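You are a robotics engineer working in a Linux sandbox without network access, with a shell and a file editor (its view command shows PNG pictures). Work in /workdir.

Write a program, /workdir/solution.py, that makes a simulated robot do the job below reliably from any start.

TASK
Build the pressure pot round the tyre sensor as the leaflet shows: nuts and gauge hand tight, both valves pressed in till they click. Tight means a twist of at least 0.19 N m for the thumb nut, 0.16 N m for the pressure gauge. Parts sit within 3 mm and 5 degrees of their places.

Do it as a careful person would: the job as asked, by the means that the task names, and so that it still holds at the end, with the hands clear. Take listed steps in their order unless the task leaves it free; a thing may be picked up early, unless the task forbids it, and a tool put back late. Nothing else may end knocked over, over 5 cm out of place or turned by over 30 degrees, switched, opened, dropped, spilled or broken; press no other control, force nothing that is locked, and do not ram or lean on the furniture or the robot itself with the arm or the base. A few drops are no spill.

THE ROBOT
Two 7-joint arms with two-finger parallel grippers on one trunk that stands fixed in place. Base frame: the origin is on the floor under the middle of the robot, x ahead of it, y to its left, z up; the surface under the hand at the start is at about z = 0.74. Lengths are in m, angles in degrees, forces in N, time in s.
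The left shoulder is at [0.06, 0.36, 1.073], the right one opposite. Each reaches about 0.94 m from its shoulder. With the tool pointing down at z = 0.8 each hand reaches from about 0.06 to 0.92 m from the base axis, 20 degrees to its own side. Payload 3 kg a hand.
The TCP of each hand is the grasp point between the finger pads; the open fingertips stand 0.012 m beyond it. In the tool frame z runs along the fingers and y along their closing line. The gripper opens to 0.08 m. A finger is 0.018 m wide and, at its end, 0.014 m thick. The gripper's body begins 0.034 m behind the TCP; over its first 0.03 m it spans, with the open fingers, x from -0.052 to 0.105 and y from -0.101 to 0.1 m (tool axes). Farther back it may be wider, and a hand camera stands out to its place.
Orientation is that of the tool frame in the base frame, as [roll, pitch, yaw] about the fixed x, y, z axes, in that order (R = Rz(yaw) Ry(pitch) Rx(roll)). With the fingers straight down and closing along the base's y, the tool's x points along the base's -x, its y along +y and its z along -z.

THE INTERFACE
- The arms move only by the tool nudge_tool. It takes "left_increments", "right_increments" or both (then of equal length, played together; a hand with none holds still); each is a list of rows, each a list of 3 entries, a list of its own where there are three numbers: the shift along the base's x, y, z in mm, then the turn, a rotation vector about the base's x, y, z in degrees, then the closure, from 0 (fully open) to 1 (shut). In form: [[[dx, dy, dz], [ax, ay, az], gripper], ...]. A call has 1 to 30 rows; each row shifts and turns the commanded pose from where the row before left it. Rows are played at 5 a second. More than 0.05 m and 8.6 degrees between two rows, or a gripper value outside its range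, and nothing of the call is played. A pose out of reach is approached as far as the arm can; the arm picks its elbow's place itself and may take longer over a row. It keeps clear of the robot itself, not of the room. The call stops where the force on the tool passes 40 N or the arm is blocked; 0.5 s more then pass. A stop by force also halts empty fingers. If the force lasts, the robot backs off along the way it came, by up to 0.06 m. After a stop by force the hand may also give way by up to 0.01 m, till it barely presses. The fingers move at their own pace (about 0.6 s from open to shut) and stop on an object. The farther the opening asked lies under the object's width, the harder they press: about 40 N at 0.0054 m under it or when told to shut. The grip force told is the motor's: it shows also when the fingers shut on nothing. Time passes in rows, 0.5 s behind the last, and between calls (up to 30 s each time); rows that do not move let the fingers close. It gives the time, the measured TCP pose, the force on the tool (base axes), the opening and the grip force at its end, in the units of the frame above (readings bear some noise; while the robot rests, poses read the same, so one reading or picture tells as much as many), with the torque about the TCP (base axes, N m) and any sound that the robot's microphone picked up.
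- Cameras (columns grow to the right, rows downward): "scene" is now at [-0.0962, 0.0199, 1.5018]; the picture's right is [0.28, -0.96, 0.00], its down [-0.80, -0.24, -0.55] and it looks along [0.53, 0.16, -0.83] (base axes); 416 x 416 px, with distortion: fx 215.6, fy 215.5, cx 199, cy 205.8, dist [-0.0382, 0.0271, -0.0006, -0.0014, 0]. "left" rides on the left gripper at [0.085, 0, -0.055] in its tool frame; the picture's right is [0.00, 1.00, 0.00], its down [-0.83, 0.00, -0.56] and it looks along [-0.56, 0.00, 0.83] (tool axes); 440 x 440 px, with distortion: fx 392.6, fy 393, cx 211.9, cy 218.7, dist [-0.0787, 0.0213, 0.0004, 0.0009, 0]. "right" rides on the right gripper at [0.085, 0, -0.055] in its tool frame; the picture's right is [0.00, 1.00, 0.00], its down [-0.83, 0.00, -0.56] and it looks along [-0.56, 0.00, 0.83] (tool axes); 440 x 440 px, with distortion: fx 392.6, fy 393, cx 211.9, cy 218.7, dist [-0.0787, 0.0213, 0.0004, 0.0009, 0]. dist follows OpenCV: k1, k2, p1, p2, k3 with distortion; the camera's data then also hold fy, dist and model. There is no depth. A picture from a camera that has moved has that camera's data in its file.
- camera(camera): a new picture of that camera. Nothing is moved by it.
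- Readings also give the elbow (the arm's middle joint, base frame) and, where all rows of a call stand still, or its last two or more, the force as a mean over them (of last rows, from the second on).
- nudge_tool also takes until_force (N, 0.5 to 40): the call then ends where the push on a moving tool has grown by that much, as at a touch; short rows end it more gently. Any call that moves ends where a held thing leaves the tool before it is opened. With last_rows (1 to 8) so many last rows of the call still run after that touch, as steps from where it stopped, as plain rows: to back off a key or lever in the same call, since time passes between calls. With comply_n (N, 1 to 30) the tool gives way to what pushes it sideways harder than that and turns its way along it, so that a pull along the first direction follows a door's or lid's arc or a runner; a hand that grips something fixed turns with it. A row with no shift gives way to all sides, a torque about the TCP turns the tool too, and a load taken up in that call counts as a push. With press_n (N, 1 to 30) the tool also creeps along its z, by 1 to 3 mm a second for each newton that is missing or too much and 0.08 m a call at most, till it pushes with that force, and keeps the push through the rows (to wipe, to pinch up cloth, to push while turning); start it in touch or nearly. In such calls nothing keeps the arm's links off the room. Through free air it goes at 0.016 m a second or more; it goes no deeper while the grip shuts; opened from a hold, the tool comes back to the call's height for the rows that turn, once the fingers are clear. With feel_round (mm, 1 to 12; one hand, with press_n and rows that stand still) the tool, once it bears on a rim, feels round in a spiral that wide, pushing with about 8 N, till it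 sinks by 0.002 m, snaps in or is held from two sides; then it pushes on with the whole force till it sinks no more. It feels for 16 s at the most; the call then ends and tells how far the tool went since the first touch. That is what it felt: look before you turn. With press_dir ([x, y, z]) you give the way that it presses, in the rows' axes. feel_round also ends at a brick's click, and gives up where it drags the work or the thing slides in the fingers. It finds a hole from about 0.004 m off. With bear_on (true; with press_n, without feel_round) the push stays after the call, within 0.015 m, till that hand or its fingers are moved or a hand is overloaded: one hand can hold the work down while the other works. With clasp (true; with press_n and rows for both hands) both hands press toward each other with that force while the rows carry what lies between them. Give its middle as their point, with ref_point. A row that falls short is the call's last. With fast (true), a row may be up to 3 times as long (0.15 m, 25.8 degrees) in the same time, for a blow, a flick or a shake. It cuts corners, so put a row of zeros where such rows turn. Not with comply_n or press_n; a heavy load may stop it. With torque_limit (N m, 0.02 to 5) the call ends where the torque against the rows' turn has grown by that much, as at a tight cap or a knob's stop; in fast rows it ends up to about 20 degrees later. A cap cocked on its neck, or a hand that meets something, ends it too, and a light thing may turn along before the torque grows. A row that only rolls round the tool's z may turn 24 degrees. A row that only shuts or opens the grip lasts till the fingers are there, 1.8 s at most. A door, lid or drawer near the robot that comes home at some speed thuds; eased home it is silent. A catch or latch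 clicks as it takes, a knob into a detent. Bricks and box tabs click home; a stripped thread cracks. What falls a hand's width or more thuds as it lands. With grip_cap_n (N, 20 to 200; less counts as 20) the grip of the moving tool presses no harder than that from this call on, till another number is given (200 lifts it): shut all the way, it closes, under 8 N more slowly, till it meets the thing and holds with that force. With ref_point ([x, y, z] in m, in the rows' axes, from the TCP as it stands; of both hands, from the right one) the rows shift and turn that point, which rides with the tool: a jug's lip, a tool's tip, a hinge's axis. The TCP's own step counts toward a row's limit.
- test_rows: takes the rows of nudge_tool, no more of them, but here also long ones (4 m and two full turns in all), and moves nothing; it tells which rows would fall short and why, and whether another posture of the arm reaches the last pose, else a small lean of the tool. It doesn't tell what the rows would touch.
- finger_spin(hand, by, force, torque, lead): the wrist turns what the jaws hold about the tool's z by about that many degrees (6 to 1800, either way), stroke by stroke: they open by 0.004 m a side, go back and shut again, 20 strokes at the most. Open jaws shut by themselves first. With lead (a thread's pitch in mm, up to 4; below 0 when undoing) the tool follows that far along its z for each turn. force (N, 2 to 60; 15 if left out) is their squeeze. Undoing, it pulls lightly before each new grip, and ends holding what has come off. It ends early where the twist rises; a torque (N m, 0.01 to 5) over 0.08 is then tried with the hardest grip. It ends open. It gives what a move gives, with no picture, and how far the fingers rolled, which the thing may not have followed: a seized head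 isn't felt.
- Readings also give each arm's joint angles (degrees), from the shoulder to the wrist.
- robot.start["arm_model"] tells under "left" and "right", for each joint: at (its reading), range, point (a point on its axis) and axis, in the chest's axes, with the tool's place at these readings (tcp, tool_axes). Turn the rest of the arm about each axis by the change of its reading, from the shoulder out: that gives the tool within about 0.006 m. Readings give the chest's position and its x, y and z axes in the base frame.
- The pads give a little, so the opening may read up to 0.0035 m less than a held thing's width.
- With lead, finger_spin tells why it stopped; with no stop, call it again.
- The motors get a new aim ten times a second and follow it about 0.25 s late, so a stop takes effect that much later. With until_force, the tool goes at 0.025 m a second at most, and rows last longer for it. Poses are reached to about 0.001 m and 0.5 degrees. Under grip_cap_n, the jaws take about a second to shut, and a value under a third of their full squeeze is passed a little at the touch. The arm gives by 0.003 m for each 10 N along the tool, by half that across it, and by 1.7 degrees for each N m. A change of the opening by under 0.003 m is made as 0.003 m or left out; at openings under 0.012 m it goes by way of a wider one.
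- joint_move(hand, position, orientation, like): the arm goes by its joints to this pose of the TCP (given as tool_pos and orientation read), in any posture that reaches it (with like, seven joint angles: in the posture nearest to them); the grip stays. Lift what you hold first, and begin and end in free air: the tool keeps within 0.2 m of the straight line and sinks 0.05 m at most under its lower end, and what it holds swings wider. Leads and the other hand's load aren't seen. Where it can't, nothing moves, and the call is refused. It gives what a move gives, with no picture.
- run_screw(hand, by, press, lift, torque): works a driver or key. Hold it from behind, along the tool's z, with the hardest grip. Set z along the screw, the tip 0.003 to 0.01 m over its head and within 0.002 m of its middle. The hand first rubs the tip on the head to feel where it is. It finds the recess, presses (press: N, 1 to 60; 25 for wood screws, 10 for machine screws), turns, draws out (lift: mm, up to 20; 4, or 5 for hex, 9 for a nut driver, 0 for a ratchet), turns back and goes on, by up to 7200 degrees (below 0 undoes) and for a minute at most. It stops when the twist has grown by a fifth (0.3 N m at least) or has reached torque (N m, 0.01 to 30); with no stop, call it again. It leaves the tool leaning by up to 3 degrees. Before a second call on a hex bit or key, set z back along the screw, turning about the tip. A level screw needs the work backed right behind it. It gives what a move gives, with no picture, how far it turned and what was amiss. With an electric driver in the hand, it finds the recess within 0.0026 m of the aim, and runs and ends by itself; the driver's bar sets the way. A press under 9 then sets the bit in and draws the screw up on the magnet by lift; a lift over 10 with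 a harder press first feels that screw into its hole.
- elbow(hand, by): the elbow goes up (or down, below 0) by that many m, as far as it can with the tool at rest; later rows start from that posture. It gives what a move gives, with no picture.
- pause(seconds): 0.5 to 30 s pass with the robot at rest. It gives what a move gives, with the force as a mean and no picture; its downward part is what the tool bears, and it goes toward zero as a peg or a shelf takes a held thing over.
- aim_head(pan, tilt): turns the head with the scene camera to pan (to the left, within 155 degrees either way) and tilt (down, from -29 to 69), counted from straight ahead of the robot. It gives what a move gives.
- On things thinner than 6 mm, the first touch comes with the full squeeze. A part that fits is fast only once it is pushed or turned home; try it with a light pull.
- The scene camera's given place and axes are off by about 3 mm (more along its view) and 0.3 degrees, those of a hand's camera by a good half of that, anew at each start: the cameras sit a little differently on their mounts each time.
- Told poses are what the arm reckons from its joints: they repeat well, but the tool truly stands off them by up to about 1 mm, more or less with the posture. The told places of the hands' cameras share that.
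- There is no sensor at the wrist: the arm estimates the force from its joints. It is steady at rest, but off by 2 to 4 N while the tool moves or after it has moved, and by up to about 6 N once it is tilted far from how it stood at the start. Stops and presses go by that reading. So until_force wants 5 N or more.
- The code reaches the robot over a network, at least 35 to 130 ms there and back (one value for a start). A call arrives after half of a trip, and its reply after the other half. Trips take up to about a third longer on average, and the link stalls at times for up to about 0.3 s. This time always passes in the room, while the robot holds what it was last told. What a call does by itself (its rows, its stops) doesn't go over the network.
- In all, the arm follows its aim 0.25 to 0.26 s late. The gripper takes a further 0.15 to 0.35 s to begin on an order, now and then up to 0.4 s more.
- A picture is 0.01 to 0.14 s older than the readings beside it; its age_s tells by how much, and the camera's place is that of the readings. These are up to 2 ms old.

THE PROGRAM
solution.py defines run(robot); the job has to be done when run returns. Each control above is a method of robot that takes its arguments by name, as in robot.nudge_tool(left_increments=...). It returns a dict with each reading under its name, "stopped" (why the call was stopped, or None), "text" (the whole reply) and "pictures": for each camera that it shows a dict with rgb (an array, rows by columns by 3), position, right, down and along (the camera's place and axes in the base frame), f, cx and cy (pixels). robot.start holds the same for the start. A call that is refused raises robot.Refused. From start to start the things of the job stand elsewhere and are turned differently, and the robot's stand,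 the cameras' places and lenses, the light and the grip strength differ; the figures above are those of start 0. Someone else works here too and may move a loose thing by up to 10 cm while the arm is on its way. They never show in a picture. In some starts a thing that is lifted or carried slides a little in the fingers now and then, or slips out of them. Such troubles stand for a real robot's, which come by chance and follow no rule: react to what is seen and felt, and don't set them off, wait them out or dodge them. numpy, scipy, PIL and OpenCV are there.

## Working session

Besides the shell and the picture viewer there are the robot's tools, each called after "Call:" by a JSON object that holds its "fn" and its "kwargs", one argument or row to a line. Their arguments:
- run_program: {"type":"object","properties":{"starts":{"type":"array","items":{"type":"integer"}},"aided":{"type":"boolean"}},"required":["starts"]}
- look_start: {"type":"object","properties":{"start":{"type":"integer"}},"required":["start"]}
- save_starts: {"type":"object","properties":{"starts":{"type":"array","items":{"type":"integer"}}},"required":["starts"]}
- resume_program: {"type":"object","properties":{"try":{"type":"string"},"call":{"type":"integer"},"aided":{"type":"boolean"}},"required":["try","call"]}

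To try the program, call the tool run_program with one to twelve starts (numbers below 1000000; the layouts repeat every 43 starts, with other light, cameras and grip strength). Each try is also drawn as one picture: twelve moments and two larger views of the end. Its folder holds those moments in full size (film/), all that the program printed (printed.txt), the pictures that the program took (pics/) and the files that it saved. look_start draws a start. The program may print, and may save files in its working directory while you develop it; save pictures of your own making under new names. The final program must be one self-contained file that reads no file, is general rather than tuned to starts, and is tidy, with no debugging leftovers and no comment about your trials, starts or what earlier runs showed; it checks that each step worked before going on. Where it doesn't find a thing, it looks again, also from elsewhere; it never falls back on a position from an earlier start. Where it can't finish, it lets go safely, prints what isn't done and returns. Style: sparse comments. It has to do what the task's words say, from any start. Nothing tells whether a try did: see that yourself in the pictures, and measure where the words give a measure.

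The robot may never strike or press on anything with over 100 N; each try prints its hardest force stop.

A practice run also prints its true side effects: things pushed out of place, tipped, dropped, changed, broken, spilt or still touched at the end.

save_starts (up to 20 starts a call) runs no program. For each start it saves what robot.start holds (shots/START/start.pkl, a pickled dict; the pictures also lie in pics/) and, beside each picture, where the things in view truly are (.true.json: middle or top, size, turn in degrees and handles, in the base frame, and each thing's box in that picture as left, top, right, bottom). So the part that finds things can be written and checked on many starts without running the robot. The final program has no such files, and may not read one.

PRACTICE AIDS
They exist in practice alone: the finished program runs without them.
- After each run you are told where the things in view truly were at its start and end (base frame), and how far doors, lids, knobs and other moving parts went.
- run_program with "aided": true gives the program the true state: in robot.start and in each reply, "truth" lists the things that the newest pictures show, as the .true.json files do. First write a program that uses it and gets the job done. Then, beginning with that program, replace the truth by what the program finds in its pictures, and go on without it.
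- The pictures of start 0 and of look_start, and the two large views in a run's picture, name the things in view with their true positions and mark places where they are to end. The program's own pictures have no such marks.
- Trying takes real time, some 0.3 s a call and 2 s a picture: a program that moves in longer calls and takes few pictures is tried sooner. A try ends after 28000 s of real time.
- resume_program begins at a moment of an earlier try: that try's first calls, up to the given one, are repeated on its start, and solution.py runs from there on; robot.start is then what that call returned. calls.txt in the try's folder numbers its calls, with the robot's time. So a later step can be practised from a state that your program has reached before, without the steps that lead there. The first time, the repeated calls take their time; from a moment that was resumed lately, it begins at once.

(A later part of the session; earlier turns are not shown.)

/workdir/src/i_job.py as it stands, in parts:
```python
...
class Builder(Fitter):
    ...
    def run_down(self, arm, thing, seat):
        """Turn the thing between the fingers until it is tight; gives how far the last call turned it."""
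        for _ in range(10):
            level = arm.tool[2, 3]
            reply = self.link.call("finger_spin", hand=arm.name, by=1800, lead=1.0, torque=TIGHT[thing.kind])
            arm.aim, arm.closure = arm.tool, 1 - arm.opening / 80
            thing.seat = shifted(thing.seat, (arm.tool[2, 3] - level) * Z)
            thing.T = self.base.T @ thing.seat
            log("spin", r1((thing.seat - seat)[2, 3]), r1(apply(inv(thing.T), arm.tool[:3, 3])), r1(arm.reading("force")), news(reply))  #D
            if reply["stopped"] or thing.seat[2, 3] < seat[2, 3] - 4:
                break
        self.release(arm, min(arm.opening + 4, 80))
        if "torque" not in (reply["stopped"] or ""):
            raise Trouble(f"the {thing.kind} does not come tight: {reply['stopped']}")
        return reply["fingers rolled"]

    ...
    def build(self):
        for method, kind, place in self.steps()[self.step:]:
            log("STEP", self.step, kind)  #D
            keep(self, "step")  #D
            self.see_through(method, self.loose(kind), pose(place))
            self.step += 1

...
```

```bash
cd /workdir
for s in 87 88; do echo == $s; awk '/STEP 7/{f=1} f' runs/034_start$s/printed.txt | grep -v " base \| grip \|confirm" | cut -c1-175 | sed 's/the twist at the wrist rose to the torque asked for/TQ/; s/fingers rolled/fr/' | awk '$1<2460'; done;  ls -la --time-style=full-iso runs/034_start87/*.pkl | awk '{print $7,$9}' | cut -c1-8,19-
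```

```text
== 87
 521 STEP 7 washer
 524 elbow 37.4 [-120.0, -37.0, 154.0, 87.0, 13.0, 58.0, 62.0] [25.0, 36.0, 18.0, 87.0, -18.0, 59.0, 79.0] [-0.6, -0.1, 0.9, -0.1, 0.2, 0.1]
 528 elbow 35.9 [-153.0, -48.0, 162.0, 86.0, 36.0, 78.0, 24.0] [7.0, 47.0, 7.0, 87.0, 18.0, 73.0, 34.0] [0.3, -0.9, -0.1, 0.0, -0.2, -0.2]
 530 measure washer 0.89 0.73 [610.1, -139.1, 758.5, 0.6, 0.5, 0.0]
 532 elbow 30.4 [-135.0, -30.0, 158.0, 120.0, 13.0, 29.0, 45.0] [14.0, 29.0, 8.0, 120.0, -16.0, 29.0, 65.0] [0.0, 0.2, -0.6, 0.1, 0.0, 0.1]
 552 fetched right 1.9 open 17.0 [0.0, 0.0, 7.5, 0.0, 180.0, 0.0]
 553 elbow 26.7 [-140.0, -34.0, 162.0, 116.0, 20.0, 32.0, -126.0] [13.0, 33.0, 8.0, 117.0, -8.0, 30.0, -108.0] [-0.2, -0.5, 1.2, 0.0, 0.0, -0.1]
 563 lower False [0.4, 0.0, 6.0] [-0.6, 0.2, 3.2]
 571 elbow 34.9 [-129.0, -58.0, 150.0, 59.0, 23.0, 68.0, 11.0] [27.0, 55.0, 13.0, 60.0, -16.0, 67.0, 27.0] [-0.6, -0.6, 0.3, 0.0, 0.1, 0.1]
 576 inspect 0.58 [-0.2, 0.1, 0.9, -0.1, -0.4, -0.0]
 576 STEP 8 washer
 578 elbow 49.1 [-135.0, -53.0, 162.0, 65.0, 11.0, 62.0, 60.0] [26.0, 52.0, 13.0, 65.0, -16.0, 62.0, 71.0] [0.1, 1.0, -0.4, -0.1, 0.1, 0.0]
 584 elbow 35.0 [-150.0, -51.0, 162.0, 81.0, 38.0, 79.0, 28.0] [9.0, 50.0, 10.0, 83.0, 18.0, 73.0, 38.0] [-0.5, 0.3, 0.5, 0.0, -0.1, -0.2]
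 588 measure washer 0.88 0.69 [610.6, -84.2, 758.2, 0.1, -0.2, -0.0]
 589 elbow 26.2 [-134.0, -33.0, 161.0, 116.0, 21.0, 29.0, -18.0] [16.0, 31.0, 10.0, 117.0, -10.0, 28.0, 3.0] [0.4, -0.5, -0.1, -0.0, -0.1, -0.1]
 601 fetched right 2.4 open 16.1 [0.0, 0.0, 7.5, 0.0, 180.0, 0.0]
 602 elbow 26.4 [-136.0, -37.0, 163.0, 111.0, 19.0, 35.0, -46.0] [17.0, 36.0, 10.0, 111.0, -11.0, 33.0, -26.0] [-0.2, -0.2, -0.2, -0.1, -0.1, 0.1]
 615 lower False [0.4, 0.2, 6.5] [-0.9, -1.2, 2.9]
 623 inspect 0.68 [-1.2, 0.1, 0.6, 2.0, -1.0, 0.0]
 623 STEP 9 washer
 631 jump [6.0, -4.0, 27.0, 128.0, -36.0, 64.0, -68.0] [7.0, -5.0, 26.0, 128.0, -36.0, 63.0, -68.0] [-0.2, 0.0, 0.8, -0.2, -0.0, 0.1] 
 636 measure washer 0.86 0.85 [609.6, -194.1, 757.9, -0.2, -0.3, 0.0]
 647 fetched right 2.6 open 17.0 [0.0, 0.0, 7.5, 0.0, 180.0, 0.0]
 656 lower True [1.4, -0.3, 14.1] [0.7, -0.4, 0.8]
 658 feel the right tool went since the first touch: [-0.0006, -0.0007, -0.007] | stopped in row 1 (right hand): it sank and bears again, or is held from two sides; the comman
 659 lower False [1.4, 0.4, 6.6] [-0.5, -0.7, 3.6]
 669 inspect 0.72 [0.6, 1.2, -0.5, -2.0, -1.3, 0.0]
 669 STEP 10 nut
 671 elbow 29.6 [12.0, 38.0, 26.0, 92.0, -17.0, 59.0, -166.0] [21.0, 36.0, 16.0, 93.0, -10.0, 58.0, -170.0] [0.4, 0.1, 0.6, 0.1, 0.1, 0.1]
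 685 measure nut 0.66 0.52 [517.5, -7.8, 751.0, -4.5, -1.5, -0.1]
 703 fetched right 4.5 open 25.1 [0.0, 0.0, 17.0, 0.0, 180.0, 0.0]
 715 lower True [0.4, 0.8, 6.7] [-0.4, -0.4, 2.4]
 716 roll [0.1, 0.5, 6.2] [1.9, -1.3, 3.6] 24.8
 717 roll [-0.2, 0.4, 5.7] [1.1, -3.2, 4.4] 24.8
 719 roll [-0.4, 1.1, 5.4] [-1.1, -4.2, 6.4] 24.8
 720 roll [0.2, 1.2, 5.3] [-0.3, -0.9, 3.9] 24.8
 722 pull True 5.3 5.3 [1.6, 0.0, 1.3]
 787 spin 3.7 [0.2, -0.2, 16.5] [0.9, -1.0, 0.5] fr: 920.0 | strokes: 6
 852 spin 1.2 [0.3, 0.8, 16.5] [0.9, 0.3, -0.3] fr: 900.0 | strokes: 6
 878 spin 0.8 [0.6, 0.6, 16.5] [0.4, -0.5, 0.3] fr: 124.0 | strokes: 3 | stopped: TQ
 882 STEP 11 nut
 892 short [-3.9, -0.4, 0.1, -0.1, -0.2, -0.0] None
 896 measure nut 0.78 0.52 [498.5, -248.4, 751.2, -0.4, -0.6, -0.0]
 916 fetched right 2.1 open 25.1 [0.0, 0.0, 17.0, 0.0, 180.0, 0.0]
 925 lower True [0.5, 0.1, 6.9] [-0.1, -0.8, 2.1]
 927 roll [0.6, 0.4, 6.7] [0.0, -2.9, 4.9] 25.1
 928 roll [0.9, 0.6, 6.1] [0.9, -2.9, 6.0] 25.1
 930 roll [1.1, 0.2, 5.8] [-1.2, -1.6, 3.8] 25.1
 931 roll [1.1, -0.0, 5.6] [-0.3, -1.7, 5.9] 25.1
 933 pull True 5.6 5.6 [0.5, -0.8, 1.4]
 996 spin 3.8 [1.0, 0.1, 15.6] [1.6, 0.2, 0.6] fr: 940.0 | strokes: 6
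1059 spin 1.6 [1.0, -0.9, 15.6] [0.5, -0.6, 1.1] fr: 890.0 | strokes: 6
1109 spin 1.3 [1.2, -0.9, 15.6] [0.8, 1.4, -0.1] fr: 353.0 | strokes: 5 | stopped: TQ
1114 STEP 12 nut
1119 measure nut 0.8 0.59 [652.2, -307.5, 750.2, -0.8, -0.5, -0.1]
1132 fetched right 0.7 open 24.8 [0.0, 0.0, 17.0, 0.0, 180.0, 0.0]
1143 lower True [0.2, 0.3, 6.3] [1.4, 0.2, 2.0]
1145 roll [0.4, -0.0, 5.9] [0.5, -1.4, 3.8] 24.8
1146 roll [0.3, -0.3, 5.8] [1.7, 0.7, 4.6] 24.8
1148 roll [0.2, 0.0, 5.9] [-0.4, -1.1, 4.9] 24.8
1149 roll [0.2, 0.2, 5.6] [-0.5, 0.1, 4.8] 24.5
1151 pull True 5.6 5.6 [0.6, 0.0, 0.9]
1215 spin 3.2 [0.7, 0.0, 15.5] [1.0, 0.0, 1.3] fr: 940.0 | strokes: 6
1280 spin 0.8 [0.9, -0.1, 15.5] [-0.3, 0.1, 0.2] fr: 900.0 | strokes: 6
1305 spin 0.9 [-0.3, -0.2, 15.5] [0.1, 0.2, 0.9] fr: 101.0 | strokes: 3 | stopped: TQ
1316 inspect 0.61 [1.1, 0.1, -0.7, -1.4, -1.0, 0.0]
1368 spin 1.1 [0.0, 0.2, 17.2] [0.7, 0.8, 0.7] fr: 154.0 | strokes: 6 | stopped: TQ
1379 inspect 0.65 [0.1, -1.7, -0.4, -1.6, -2.2, -0.0]
1401 spin 0.8 [0.1, -0.5, 17.6] [-0.5, 0.2, 0.6] fr: 22.0 | strokes: 2 | stopped: TQ
1415 inspect 0.54 [1.3, 0.2, -0.7, -1.1, -2.1, 0.0]
1477 spin 2.0 [-1.8, -2.2, 17.3] [-0.5, -0.8, -0.3] fr: 344.0 | strokes: 6 | stopped: TQ
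1485 inspect 0.53 [-0.2, 0.1, -1.4, 3.2, -0.4, 0.0]
1509 spin 0.8 [-0.7, -0.5, 17.2] [2.0, -0.9, -0.1] fr: 38.0 | strokes: 2 | stopped: TQ
1518 inspect 0.57 [0.5, 0.2, -1.2, -1.0, 1.2, -0.0]
1566 spin 1.6 [-1.7, -1.0, 16.1] [-0.5, -0.1, 0.3] fr: 283.0 | strokes: 5 | stopped: TQ
1576 inspect 0.56 [0.1, -0.7, -2.0, -0.1, -2.3, -0.0]
1622 spin 0.9 [-1.1, -1.1, 17.4] [-0.1, 0.2, -0.9] fr: 222.0 | strokes: 5 | stopped: TQ
1631 inspect 0.55 [0.3, -0.7, -0.9, 0.1, -2.5, 0.0]
1685 spin -0.2 [-2.2, -1.5, 17.1] [-1.1, 0.2, -0.8] fr: 181.0 | strokes: 6 | stopped: TQ
1690 TROUBLE tighten < fit_screwed < see_through
1700 inspect 0.56 [-0.5, -0.5, -0.8, 1.4, 0.5, 0.0]
1724 spin -0.0 [-0.5, -1.4, 17.3] [0.3, -1.0, -0.8] fr: 41.0 | strokes: 2 | stopped: TQ
1733 inspect 0.54 [-0.2, -0.0, -0.1, 2.9, -0.5, 0.0]
1755 spin 0.5 [-1.2, 0.6, 16.7] [1.3, -0.1, -0.7] fr: 45.0 | strokes: 2 | stopped: TQ
1763 inspect 0.53 [0.1, -0.4, -0.2, 1.6, -1.9, -0.0]
1833 spin 3.4 [-0.5, -0.2, 16.9] [1.1, -0.3, 0.3] fr: 400.0 | strokes: 8 | stopped: TQ
1839 elbow 61.3 [-5.0, 25.0, 29.0, 114.0, -16.0, 45.0, -135.0] [16.0, 22.0, 7.0, 114.0, -4.0, 44.0, -143.0] [-0.2, 0.2, -0.3, -0.1, -0.0, -0.0]
1843 inspect 0.6 [0.5, -1.0, -2.8, -0.9, -2.7, 0.0]
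1871 spin 0.6 [-0.8, -0.8, 17.1] [0.1, -0.2, -0.2] fr: 128.0 | strokes: 3 | stopped: TQ
1876 TROUBLE tighten < fit_screwed < see_through
1885 inspect 0.59 [0.5, -1.2, 0.7, -0.7, -2.7, -0.0]
1908 spin 0.3 [-0.7, -0.2, 17.3] [0.0, -0.4, 0.1] fr: 38.0 | strokes: 2 | stopped: TQ
1916 inspect 0.54 [-0.3, 0.0, 0.1, 2.8, -0.0, 0.0]
1939 spin 0.7 [-0.3, 0.2, 16.6] [0.2, 0.0, 0.0] fr: 47.0 | strokes: 2 | stopped: TQ
1948 inspect 0.53 [-0.4, 0.3, 0.3, 3.4, 0.4, 0.0]
1983 spin 1.3 [-0.8, -1.3, 17.2] [0.2, 0.7, 0.5] fr: 185.0 | strokes: 4 | stopped: TQ
1992 inspect 0.54 [-0.5, 0.4, -0.2, 3.2, 1.3, -0.0]
2014 spin 1.0 [-0.4, -1.3, 16.5] [1.4, -0.8, -2.1] fr: 48.0 | strokes: 2 | stopped: TQ
2019 TROUBLE tighten < fit_screwed < see_through
2028 inspect 0.56 [0.1, -0.5, 0.1, 1.5, -2.0, -0.0]
2054 spin 0.9 [-0.5, -1.2, 16.6] [0.9, -1.0, -0.9] fr: 109.0 | strokes: 3 | stopped: TQ
2063 inspect 0.58 [0.3, -0.8, -0.4, 0.9, -2.6, 0.0]
2110 spin 1.3 [-0.8, -1.1, 17.5] [0.0, -0.6, -0.4] fr: 201.0 | strokes: 5 | stopped: TQ
2118 inspect 0.58 [0.1, -0.2, -0.5, 2.3, -1.4, 0.0]
2144 spin 1.3 [-0.7, -2.0, 17.1] [-0.6, -0.9, -0.6] fr: 98.0 | strokes: 3 | stopped: TQ
2148 TROUBLE tighten < fit_screwed < see_through
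2166 inspect 0.55 [-1.0, -0.4, -1.2, 1.4, 2.2, -0.0]
2192 spin 1.2 [-0.8, 0.3, 16.6] [-0.2, -0.5, 0.2] fr: 39.0 | strokes: 2 | stopped: TQ
2201 inspect 0.53 [-0.5, 0.1, -0.2, 3.2, 1.3, -0.0]
2223 spin 1.1 [-0.7, -0.9, 16.8] [0.4, 1.0, 1.0] fr: 48.0 | strokes: 2 | stopped: TQ
2231 inspect 0.54 [-0.5, 0.3, -0.1, 3.3, 1.3, 0.0]
2254 spin 1.5 [-0.9, -0.4, 17.5] [2.1, -0.1, 0.8] fr: 39.0 | strokes: 2 | stopped: TQ
2263 inspect 0.56 [-0.4, -0.3, 0.0, 0.9, -0.1, 0.0]
2308 spin 1.0 [-2.1, -0.9, 16.7] [-0.3, -0.7, 0.4] fr: 196.0 | strokes: 5 | stopped: TQ
2317 inspect 0.55 [-0.2, -0.1, -0.7, 1.5, -0.4, -0.0]
2338 spin -0.2 [-1.4, -0.1, 17.1] [-0.7, 0.7, -0.6] fr: 38.0 | strokes: 2 | stopped: TQ
2343 STEP 13 gauge
2352 measure gauge 0.96 0.87 [738.6, -265.6, 756.4, -0.1, -0.1, 0.0]
2369 fetched right 0.8 open 48.4 [0.0, 0.0, 35.0, 0.0, 180.0, 0.0]
2377 lower False [-0.2, 0.5, 4.8] [-1.1, -1.0, 6.0]
2378 roll [0.1, 0.1, 4.6] [0.0, -1.4, 5.6] 48.4
2379 roll [-0.0, -0.2, 4.5] [3.1, 0.4, 3.0] 48.4
2381 roll [-0.1, -0.4, 4.4] [2.6, -0.4, 3.5] 48.4
2382 roll [-0.4, -0.0, 3.9] [2.6, -1.0, 3.3] 48.4
2384 pull True 3.9 3.9 [2.2, -0.3, 1.3]
2458 spin 3.1 [-0.2, 0.4, 34.2] [0.6, -0.4, 0.8] fr: 804.0 | strokes: 7 | stopped: TQ
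== 88
 646 STEP 7 washer
 659 measure washer 0.8 0.69 [566.2, -28.8, 758.5, -0.4, -0.1, 0.0]
 668 measure washer 0.79 0.68 [566.1, -28.6, 758.2, -0.7, -0.1, 0.0]
 678 measure washer 0.79 0.71 [566.4, -28.5, 758.7, 1.1, -0.2, -0.0]
 689 fetched left 2.2 open 16.7 [0.0, 0.0, 7.5, 0.0, 180.0, 0.0]
 702 lower False [-0.0, 0.6, 4.7] [-1.6, 0.5, 0.3]
 711 inspect 0.63 [-0.4, 0.2, 0.2, 1.2, -1.3, 0.0]
 711 STEP 8 washer
 717 elbow 36.4 [3.0, -46.0, -16.0, 157.0, -12.0, 69.0, -4.0] [-4.0, -45.0, -10.0, 157.0, -8.0, 68.0, -8.0] [-0.1, -0.1, 0.2, -0.1, 0.1, 0.1]
 725 measure washer 0.86 0.73 [563.6, 25.6, 757.1, 0.1, -0.5, -0.0]
 737 fetched right 3.8 open 16.0 [0.0, 0.0, 7.5, 0.0, 180.0, 0.0]
 748 lower True [-0.0, -0.6, 15.5] [-0.5, 1.6, -1.1]
 753 feel the right tool went since the first touch: [0.0002, 0.0008, 0.0002] | stopped in row 1 (right hand): it sank and bears again, or is held from two sides; the commande
 754 lower False [2.2, 0.2, 6.5] [0.1, -0.2, 0.6]
 763 inspect 0.63 [0.2, 0.5, -0.6, -0.3, 0.3, -0.0]
 763 STEP 9 washer
 769 measure washer 0.85 0.63 [566.7, -84.6, 756.5, 0.4, -0.6, 0.0]
 785 fetched right 4.3 open 16.1 [0.0, 0.0, 12.6, 0.0, 180.0, 0.0]
 788 TROUBLE play < follow < travel < bring < fit_on_rods
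 811 measure washer 0.76 0.66 [507.2, 67.4, 750.5, 0.9, -0.5, 0.0]
 811 restage inf inf [507.2, 67.4, 751.0, 0.9, -0.5, 0.0]
 811 TROUBLE fetch < bring < fit_on_rods < see_through
 824 measure washer 0.78 0.84 [508.0, 67.6, 750.3, -0.0, -0.2, 0.0]
 838 fetched left 8.0 open 16.0 [0.0, 0.0, 12.6, 0.0, 180.0, 0.0]
 849 lower False [0.6, -0.7, 2.0] [1.2, -0.8, -0.3]
 857 inspect 0.62 [-0.1, 0.2, -0.0, 1.1, -0.9, -0.0]
 857 STEP 10 nut
 869 measure nut 0.83 0.53 [730.6, 98.2, 751.0, -0.6, -0.2, 0.0]
 880 short [-1.1, 3.7, 0.3, 0.3, 0.2, -0.3] None
 891 fetched left 2.4 open 25.1 [0.0, 0.0, 17.0, 0.0, 180.0, 0.0]
 898 lower True [0.2, 0.8, 10.7] [1.2, -1.0, -0.8]
 903 feel the left tool went since the first touch: [0.0, 0.0, 0.0] | stopped in row 1 (left hand): it sank and bears again, or is held from two sides; the commanded pose is n
 905 roll [-0.4, 0.4, 5.5] [1.2, -4.9, 3.2] 25.1
 906 roll [-0.8, 0.7, 5.5] [-2.3, -5.1, 3.5] 25.1
 907 roll [-1.1, 1.2, 5.1] [-8.7, -2.6, 7.0] 25.1
 909 roll [-0.0, 1.4, 4.9] [-11.8, 0.0, 5.1] 25.1
 910 pull True 4.9 4.9 [-3.4, -1.1, -1.0]
 973 spin 3.3 [-0.2, 0.9, 16.1] [1.0, 0.0, 0.0] fr: 930.0 | strokes: 6
1035 spin 1.1 [-0.1, 1.0, 16.1] [1.6, -1.2, -1.7] fr: 900.0 | strokes: 6
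1061 spin 0.8 [-0.2, 0.9, 16.1] [0.9, -1.0, -1.0] fr: 126.0 | strokes: 3 | stopped: TQ
1066 STEP 11 nut
1071 measure nut 0.88 0.6 [456.4, 15.7, 750.6, 0.7, 0.0, -0.0]
1085 fetched left 1.5 open 23.4 [0.0, 0.0, 17.0, 0.0, 180.0, 0.0]
1097 lower True [0.3, 0.5, 10.6] [0.2, 0.2, -1.0]
1102 feel the left tool went since the first touch: [-0.0001, 0.0, 0.0] | stopped in row 1 (left hand): it sank and bears again, or is held from two sides; the commanded pose 
1104 roll [0.4, 0.6, 4.9] [-1.4, 2.4, 7.6] 23.4
1105 roll [-0.1, 0.7, 4.7] [0.7, 3.9, 5.0] 23.4
1106 roll [-0.5, 0.9, 4.5] [2.9, 2.8, 6.0] 23.4
1108 roll [-0.1, 1.7, 4.2] [5.8, 0.5, 5.2] 23.4
1109 pull True 4.2 4.2 [3.8, -1.7, -0.8]
1172 spin 0.9 [-0.4, 1.3, 15.7] [0.6, -0.8, -0.1] fr: 940.0 | strokes: 6
1235 spin -2.3 [-0.5, 1.9, 15.7] [-0.1, -1.0, -0.9] fr: 900.0 | strokes: 6
1278 spin -2.6 [-0.5, 2.0, 15.7] [1.4, -0.3, -1.0] fr: 184.0 | strokes: 5 | stopped: TQ
1283 STEP 12 nut
1292 measure nut 0.81 0.58 [461.2, 153.0, 750.0, -1.4, -0.9, 0.0]
1306 fetched left 1.4 open 23.4 [0.0, 0.0, 17.0, 0.0, 180.0, 0.0]
1317 lower True [-0.7, 0.4, 5.8] [1.1, -0.8, 0.1]
1318 roll [-0.7, 0.3, 5.7] [1.4, -5.2, 3.4] 23.4
1320 roll [-0.8, 0.6, 5.5] [-5.2, -6.2, 4.7] 23.4
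1321 roll [-0.8, 0.6, 5.1] [-10.2, -4.0, 6.1] 23.4
1322 roll [-0.5, 0.7, 4.8] [-10.0, 2.0, 3.6] 23.4
1323 pull True 4.8 4.8 [0.2, -1.0, -0.4]
1387 spin 2.4 [-1.2, 0.2, 15.8] [0.6, 0.4, -0.9] fr: 940.0 | strokes: 6
1451 spin 1.3 [-1.8, 1.1, 15.8] [0.3, -0.4, -0.8] fr: 900.0 | strokes: 6
1476 spin 0.6 [-1.9, 0.8, 15.8] [0.5, -0.1, -0.5] fr: 102.0 | strokes: 3 | stopped: TQ
1485 inspect 0.62 [0.3, 0.8, -0.5, 1.6, -3.3, 0.0]
1533 spin 1.1 [-2.0, 0.7, 16.8] [0.6, 0.0, -1.2] fr: 332.0 | strokes: 5 | stopped: TQ
1542 inspect 0.6 [0.2, -0.1, -0.7, -1.2, -3.0, 0.0]
1623 spin 3.2 [-2.3, 2.7, 17.2] [-0.1, -0.7, -1.4] fr: 881.0 | strokes: 7
1673 spin 4.8 [-0.8, 0.5, 17.2] [0.7, 0.2, -1.4] fr: 189.0 | strokes: 5 | stopped: TQ
1682 inspect 0.59 [-1.0, 0.9, -4.5, 3.2, 2.1, -0.0]
1724 spin 0.8 [-1.3, 0.1, 16.8] [1.1, -0.3, -1.3] fr: 189.0 | strokes: 5 | stopped: TQ
1729 TROUBLE tighten < fit_screwed < see_through
1738 inspect 0.55 [-0.8, 0.4, -1.1, 2.2, 1.2, 0.0]
1758 spin 0.0 [-0.9, -0.6, 16.8] [1.1, -0.4, -1.0] fr: 2.0 | strokes: 2 | stopped: TQ
1768 inspect 0.57 [-0.6, 0.9, 2.4, 1.8, 3.3, 0.0]
1811 spin -0.3 [-1.1, 0.2, 17.1] [1.1, -0.9, -1.6] fr: 174.0 | strokes: 5 | stopped: TQ
1820 inspect 0.59 [-0.3, 1.2, 0.6, 3.0, -0.4, 0.0]
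1863 spin 0.3 [-0.8, -0.8, 16.9] [0.3, -0.8, -0.9] fr: 174.0 | strokes: 5 | stopped: TQ
1871 inspect 0.56 [-0.3, 0.9, -0.3, 2.9, -0.1, -0.0]
1936 spin 1.2 [-0.9, 0.1, 17.3] [0.6, -0.1, -1.3] fr: 495.0 | strokes: 7 | stopped: TQ
1941 TROUBLE tighten < fit_screwed < see_through
1950 inspect 0.54 [-1.1, -0.3, -0.5, -0.1, 3.6, 0.0]
1995 spin 0.2 [-0.6, 0.2, 16.9] [0.0, -0.8, -0.6] fr: 189.0 | strokes: 5 | stopped: TQ
2004 inspect 0.46 [0.2, -0.9, -0.7, -1.5, -1.1, -0.0]
2028 spin 0.1 [-1.4, -0.0, 16.5] [0.4, 0.0, -0.2] fr: 39.0 | strokes: 2 | stopped: TQ
2036 inspect 0.49 [-0.4, 0.7, -1.1, 1.6, -1.0, 0.0]
2081 spin 0.5 [-0.9, 0.1, 16.7] [0.3, -0.1, -0.7] fr: 217.0 | strokes: 5 | stopped: TQ
2089 inspect 0.57 [-0.7, 0.4, -0.7, 2.3, 1.1, -0.0]
2109 spin -0.4 [-1.2, 0.9, 17.3] [0.8, -0.1, -0.6] fr: 1.0 | strokes: 2 | stopped: TQ
2117 inspect 0.58 [-0.5, 0.6, -0.8, 1.4, 1.5, -0.0]
2183 spin 0.5 [-1.0, -0.3, 17.0] [0.5, -1.0, -0.1] fr: 342.0 | strokes: 7 | stopped: TQ
2191 inspect 0.57 [-0.8, -0.0, -0.5, -2.0, 2.3, -0.0]
2215 spin 0.3 [-1.0, -0.3, 17.1] [1.2, -0.8, -0.4] fr: 95.0 | strokes: 3 | stopped: TQ
2224 inspect 0.57 [-0.7, 0.8, -0.3, 2.6, 1.3, -0.0]
2259 spin 0.7 [-1.3, -0.3, 17.1] [0.6, 0.1, -1.2] fr: 189.0 | strokes: 4 | stopped: TQ
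2263 TROUBLE tighten < fit_screwed < see_through
2272 inspect 0.58 [-0.7, 0.7, -0.1, 3.1, 1.1, 0.0]
2359 spin 1.0 [-1.6, 0.0, 17.2] [1.2, -0.6, -0.8] fr: 736.0 | strokes: 9 | stopped: TQ
2368 inspect 0.61 [-0.2, -0.1, -1.4, -2.1, -0.9, -0.0]
2435 spin 1.3 [-0.1, 0.7, 17.1] [0.6, -0.5, -1.4] fr: 574.0 | strokes: 7 | stopped: TQ
2444 inspect 0.58 [-0.0, 1.2, -0.6, 3.2, -1.7, -0.0]
04:53:16 runs/034_start87/k00_step.pkl
04:54:34 runs/034_start87/k01_step.pkl
04:55:41 runs/034_start87/k02_step.pkl
04:56:33 runs/034_start87/k03_step.pkl
04:57:10 runs/034_start87/k04_step.pkl
04:57:49 runs/034_start87/k05_step.pkl
04:58:27 runs/034_start87/k06_step.pkl
04:59:35 runs/034_start87/k07_step.pkl
05:00:13 runs/034_start87/k08_step.pkl
05:00:50 runs/034_start87/k09_step.pkl
05:01:31 runs/034_start87/k10_step.pkl
05:06:29 runs/034_start87/k11_step.pkl
05:13:58 runs/034_start87/k12_step.pkl
05:47:43 runs/034_start87/k13_step.pkl
05:57:00 runs/034_start87/tape.pkl
05:57:00 runs/034_start87/tape1.pkl
05:57:00 runs/034_start87/tape2.pkl
```

```bash
cd /workdir; wc -l src/*.py; ls runs | tail -12
```

```text
  235 src/a_geom.py
   66 src/b_models.py
  157 src/c_vision.py
  274 src/d_detect.py
  220 src/e_arm.py
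  226 src/f_plan.py
  109 src/g_find.py
  251 src/h_handle.py
  376 src/i_job.py
   14 src/j_run.py
 1928 total
032_start44
032_start45
032_start48
032_start51
033_start44
033_start45
033_start48
033_start52
034_start87
034_start88
034_start91
034_start95
```

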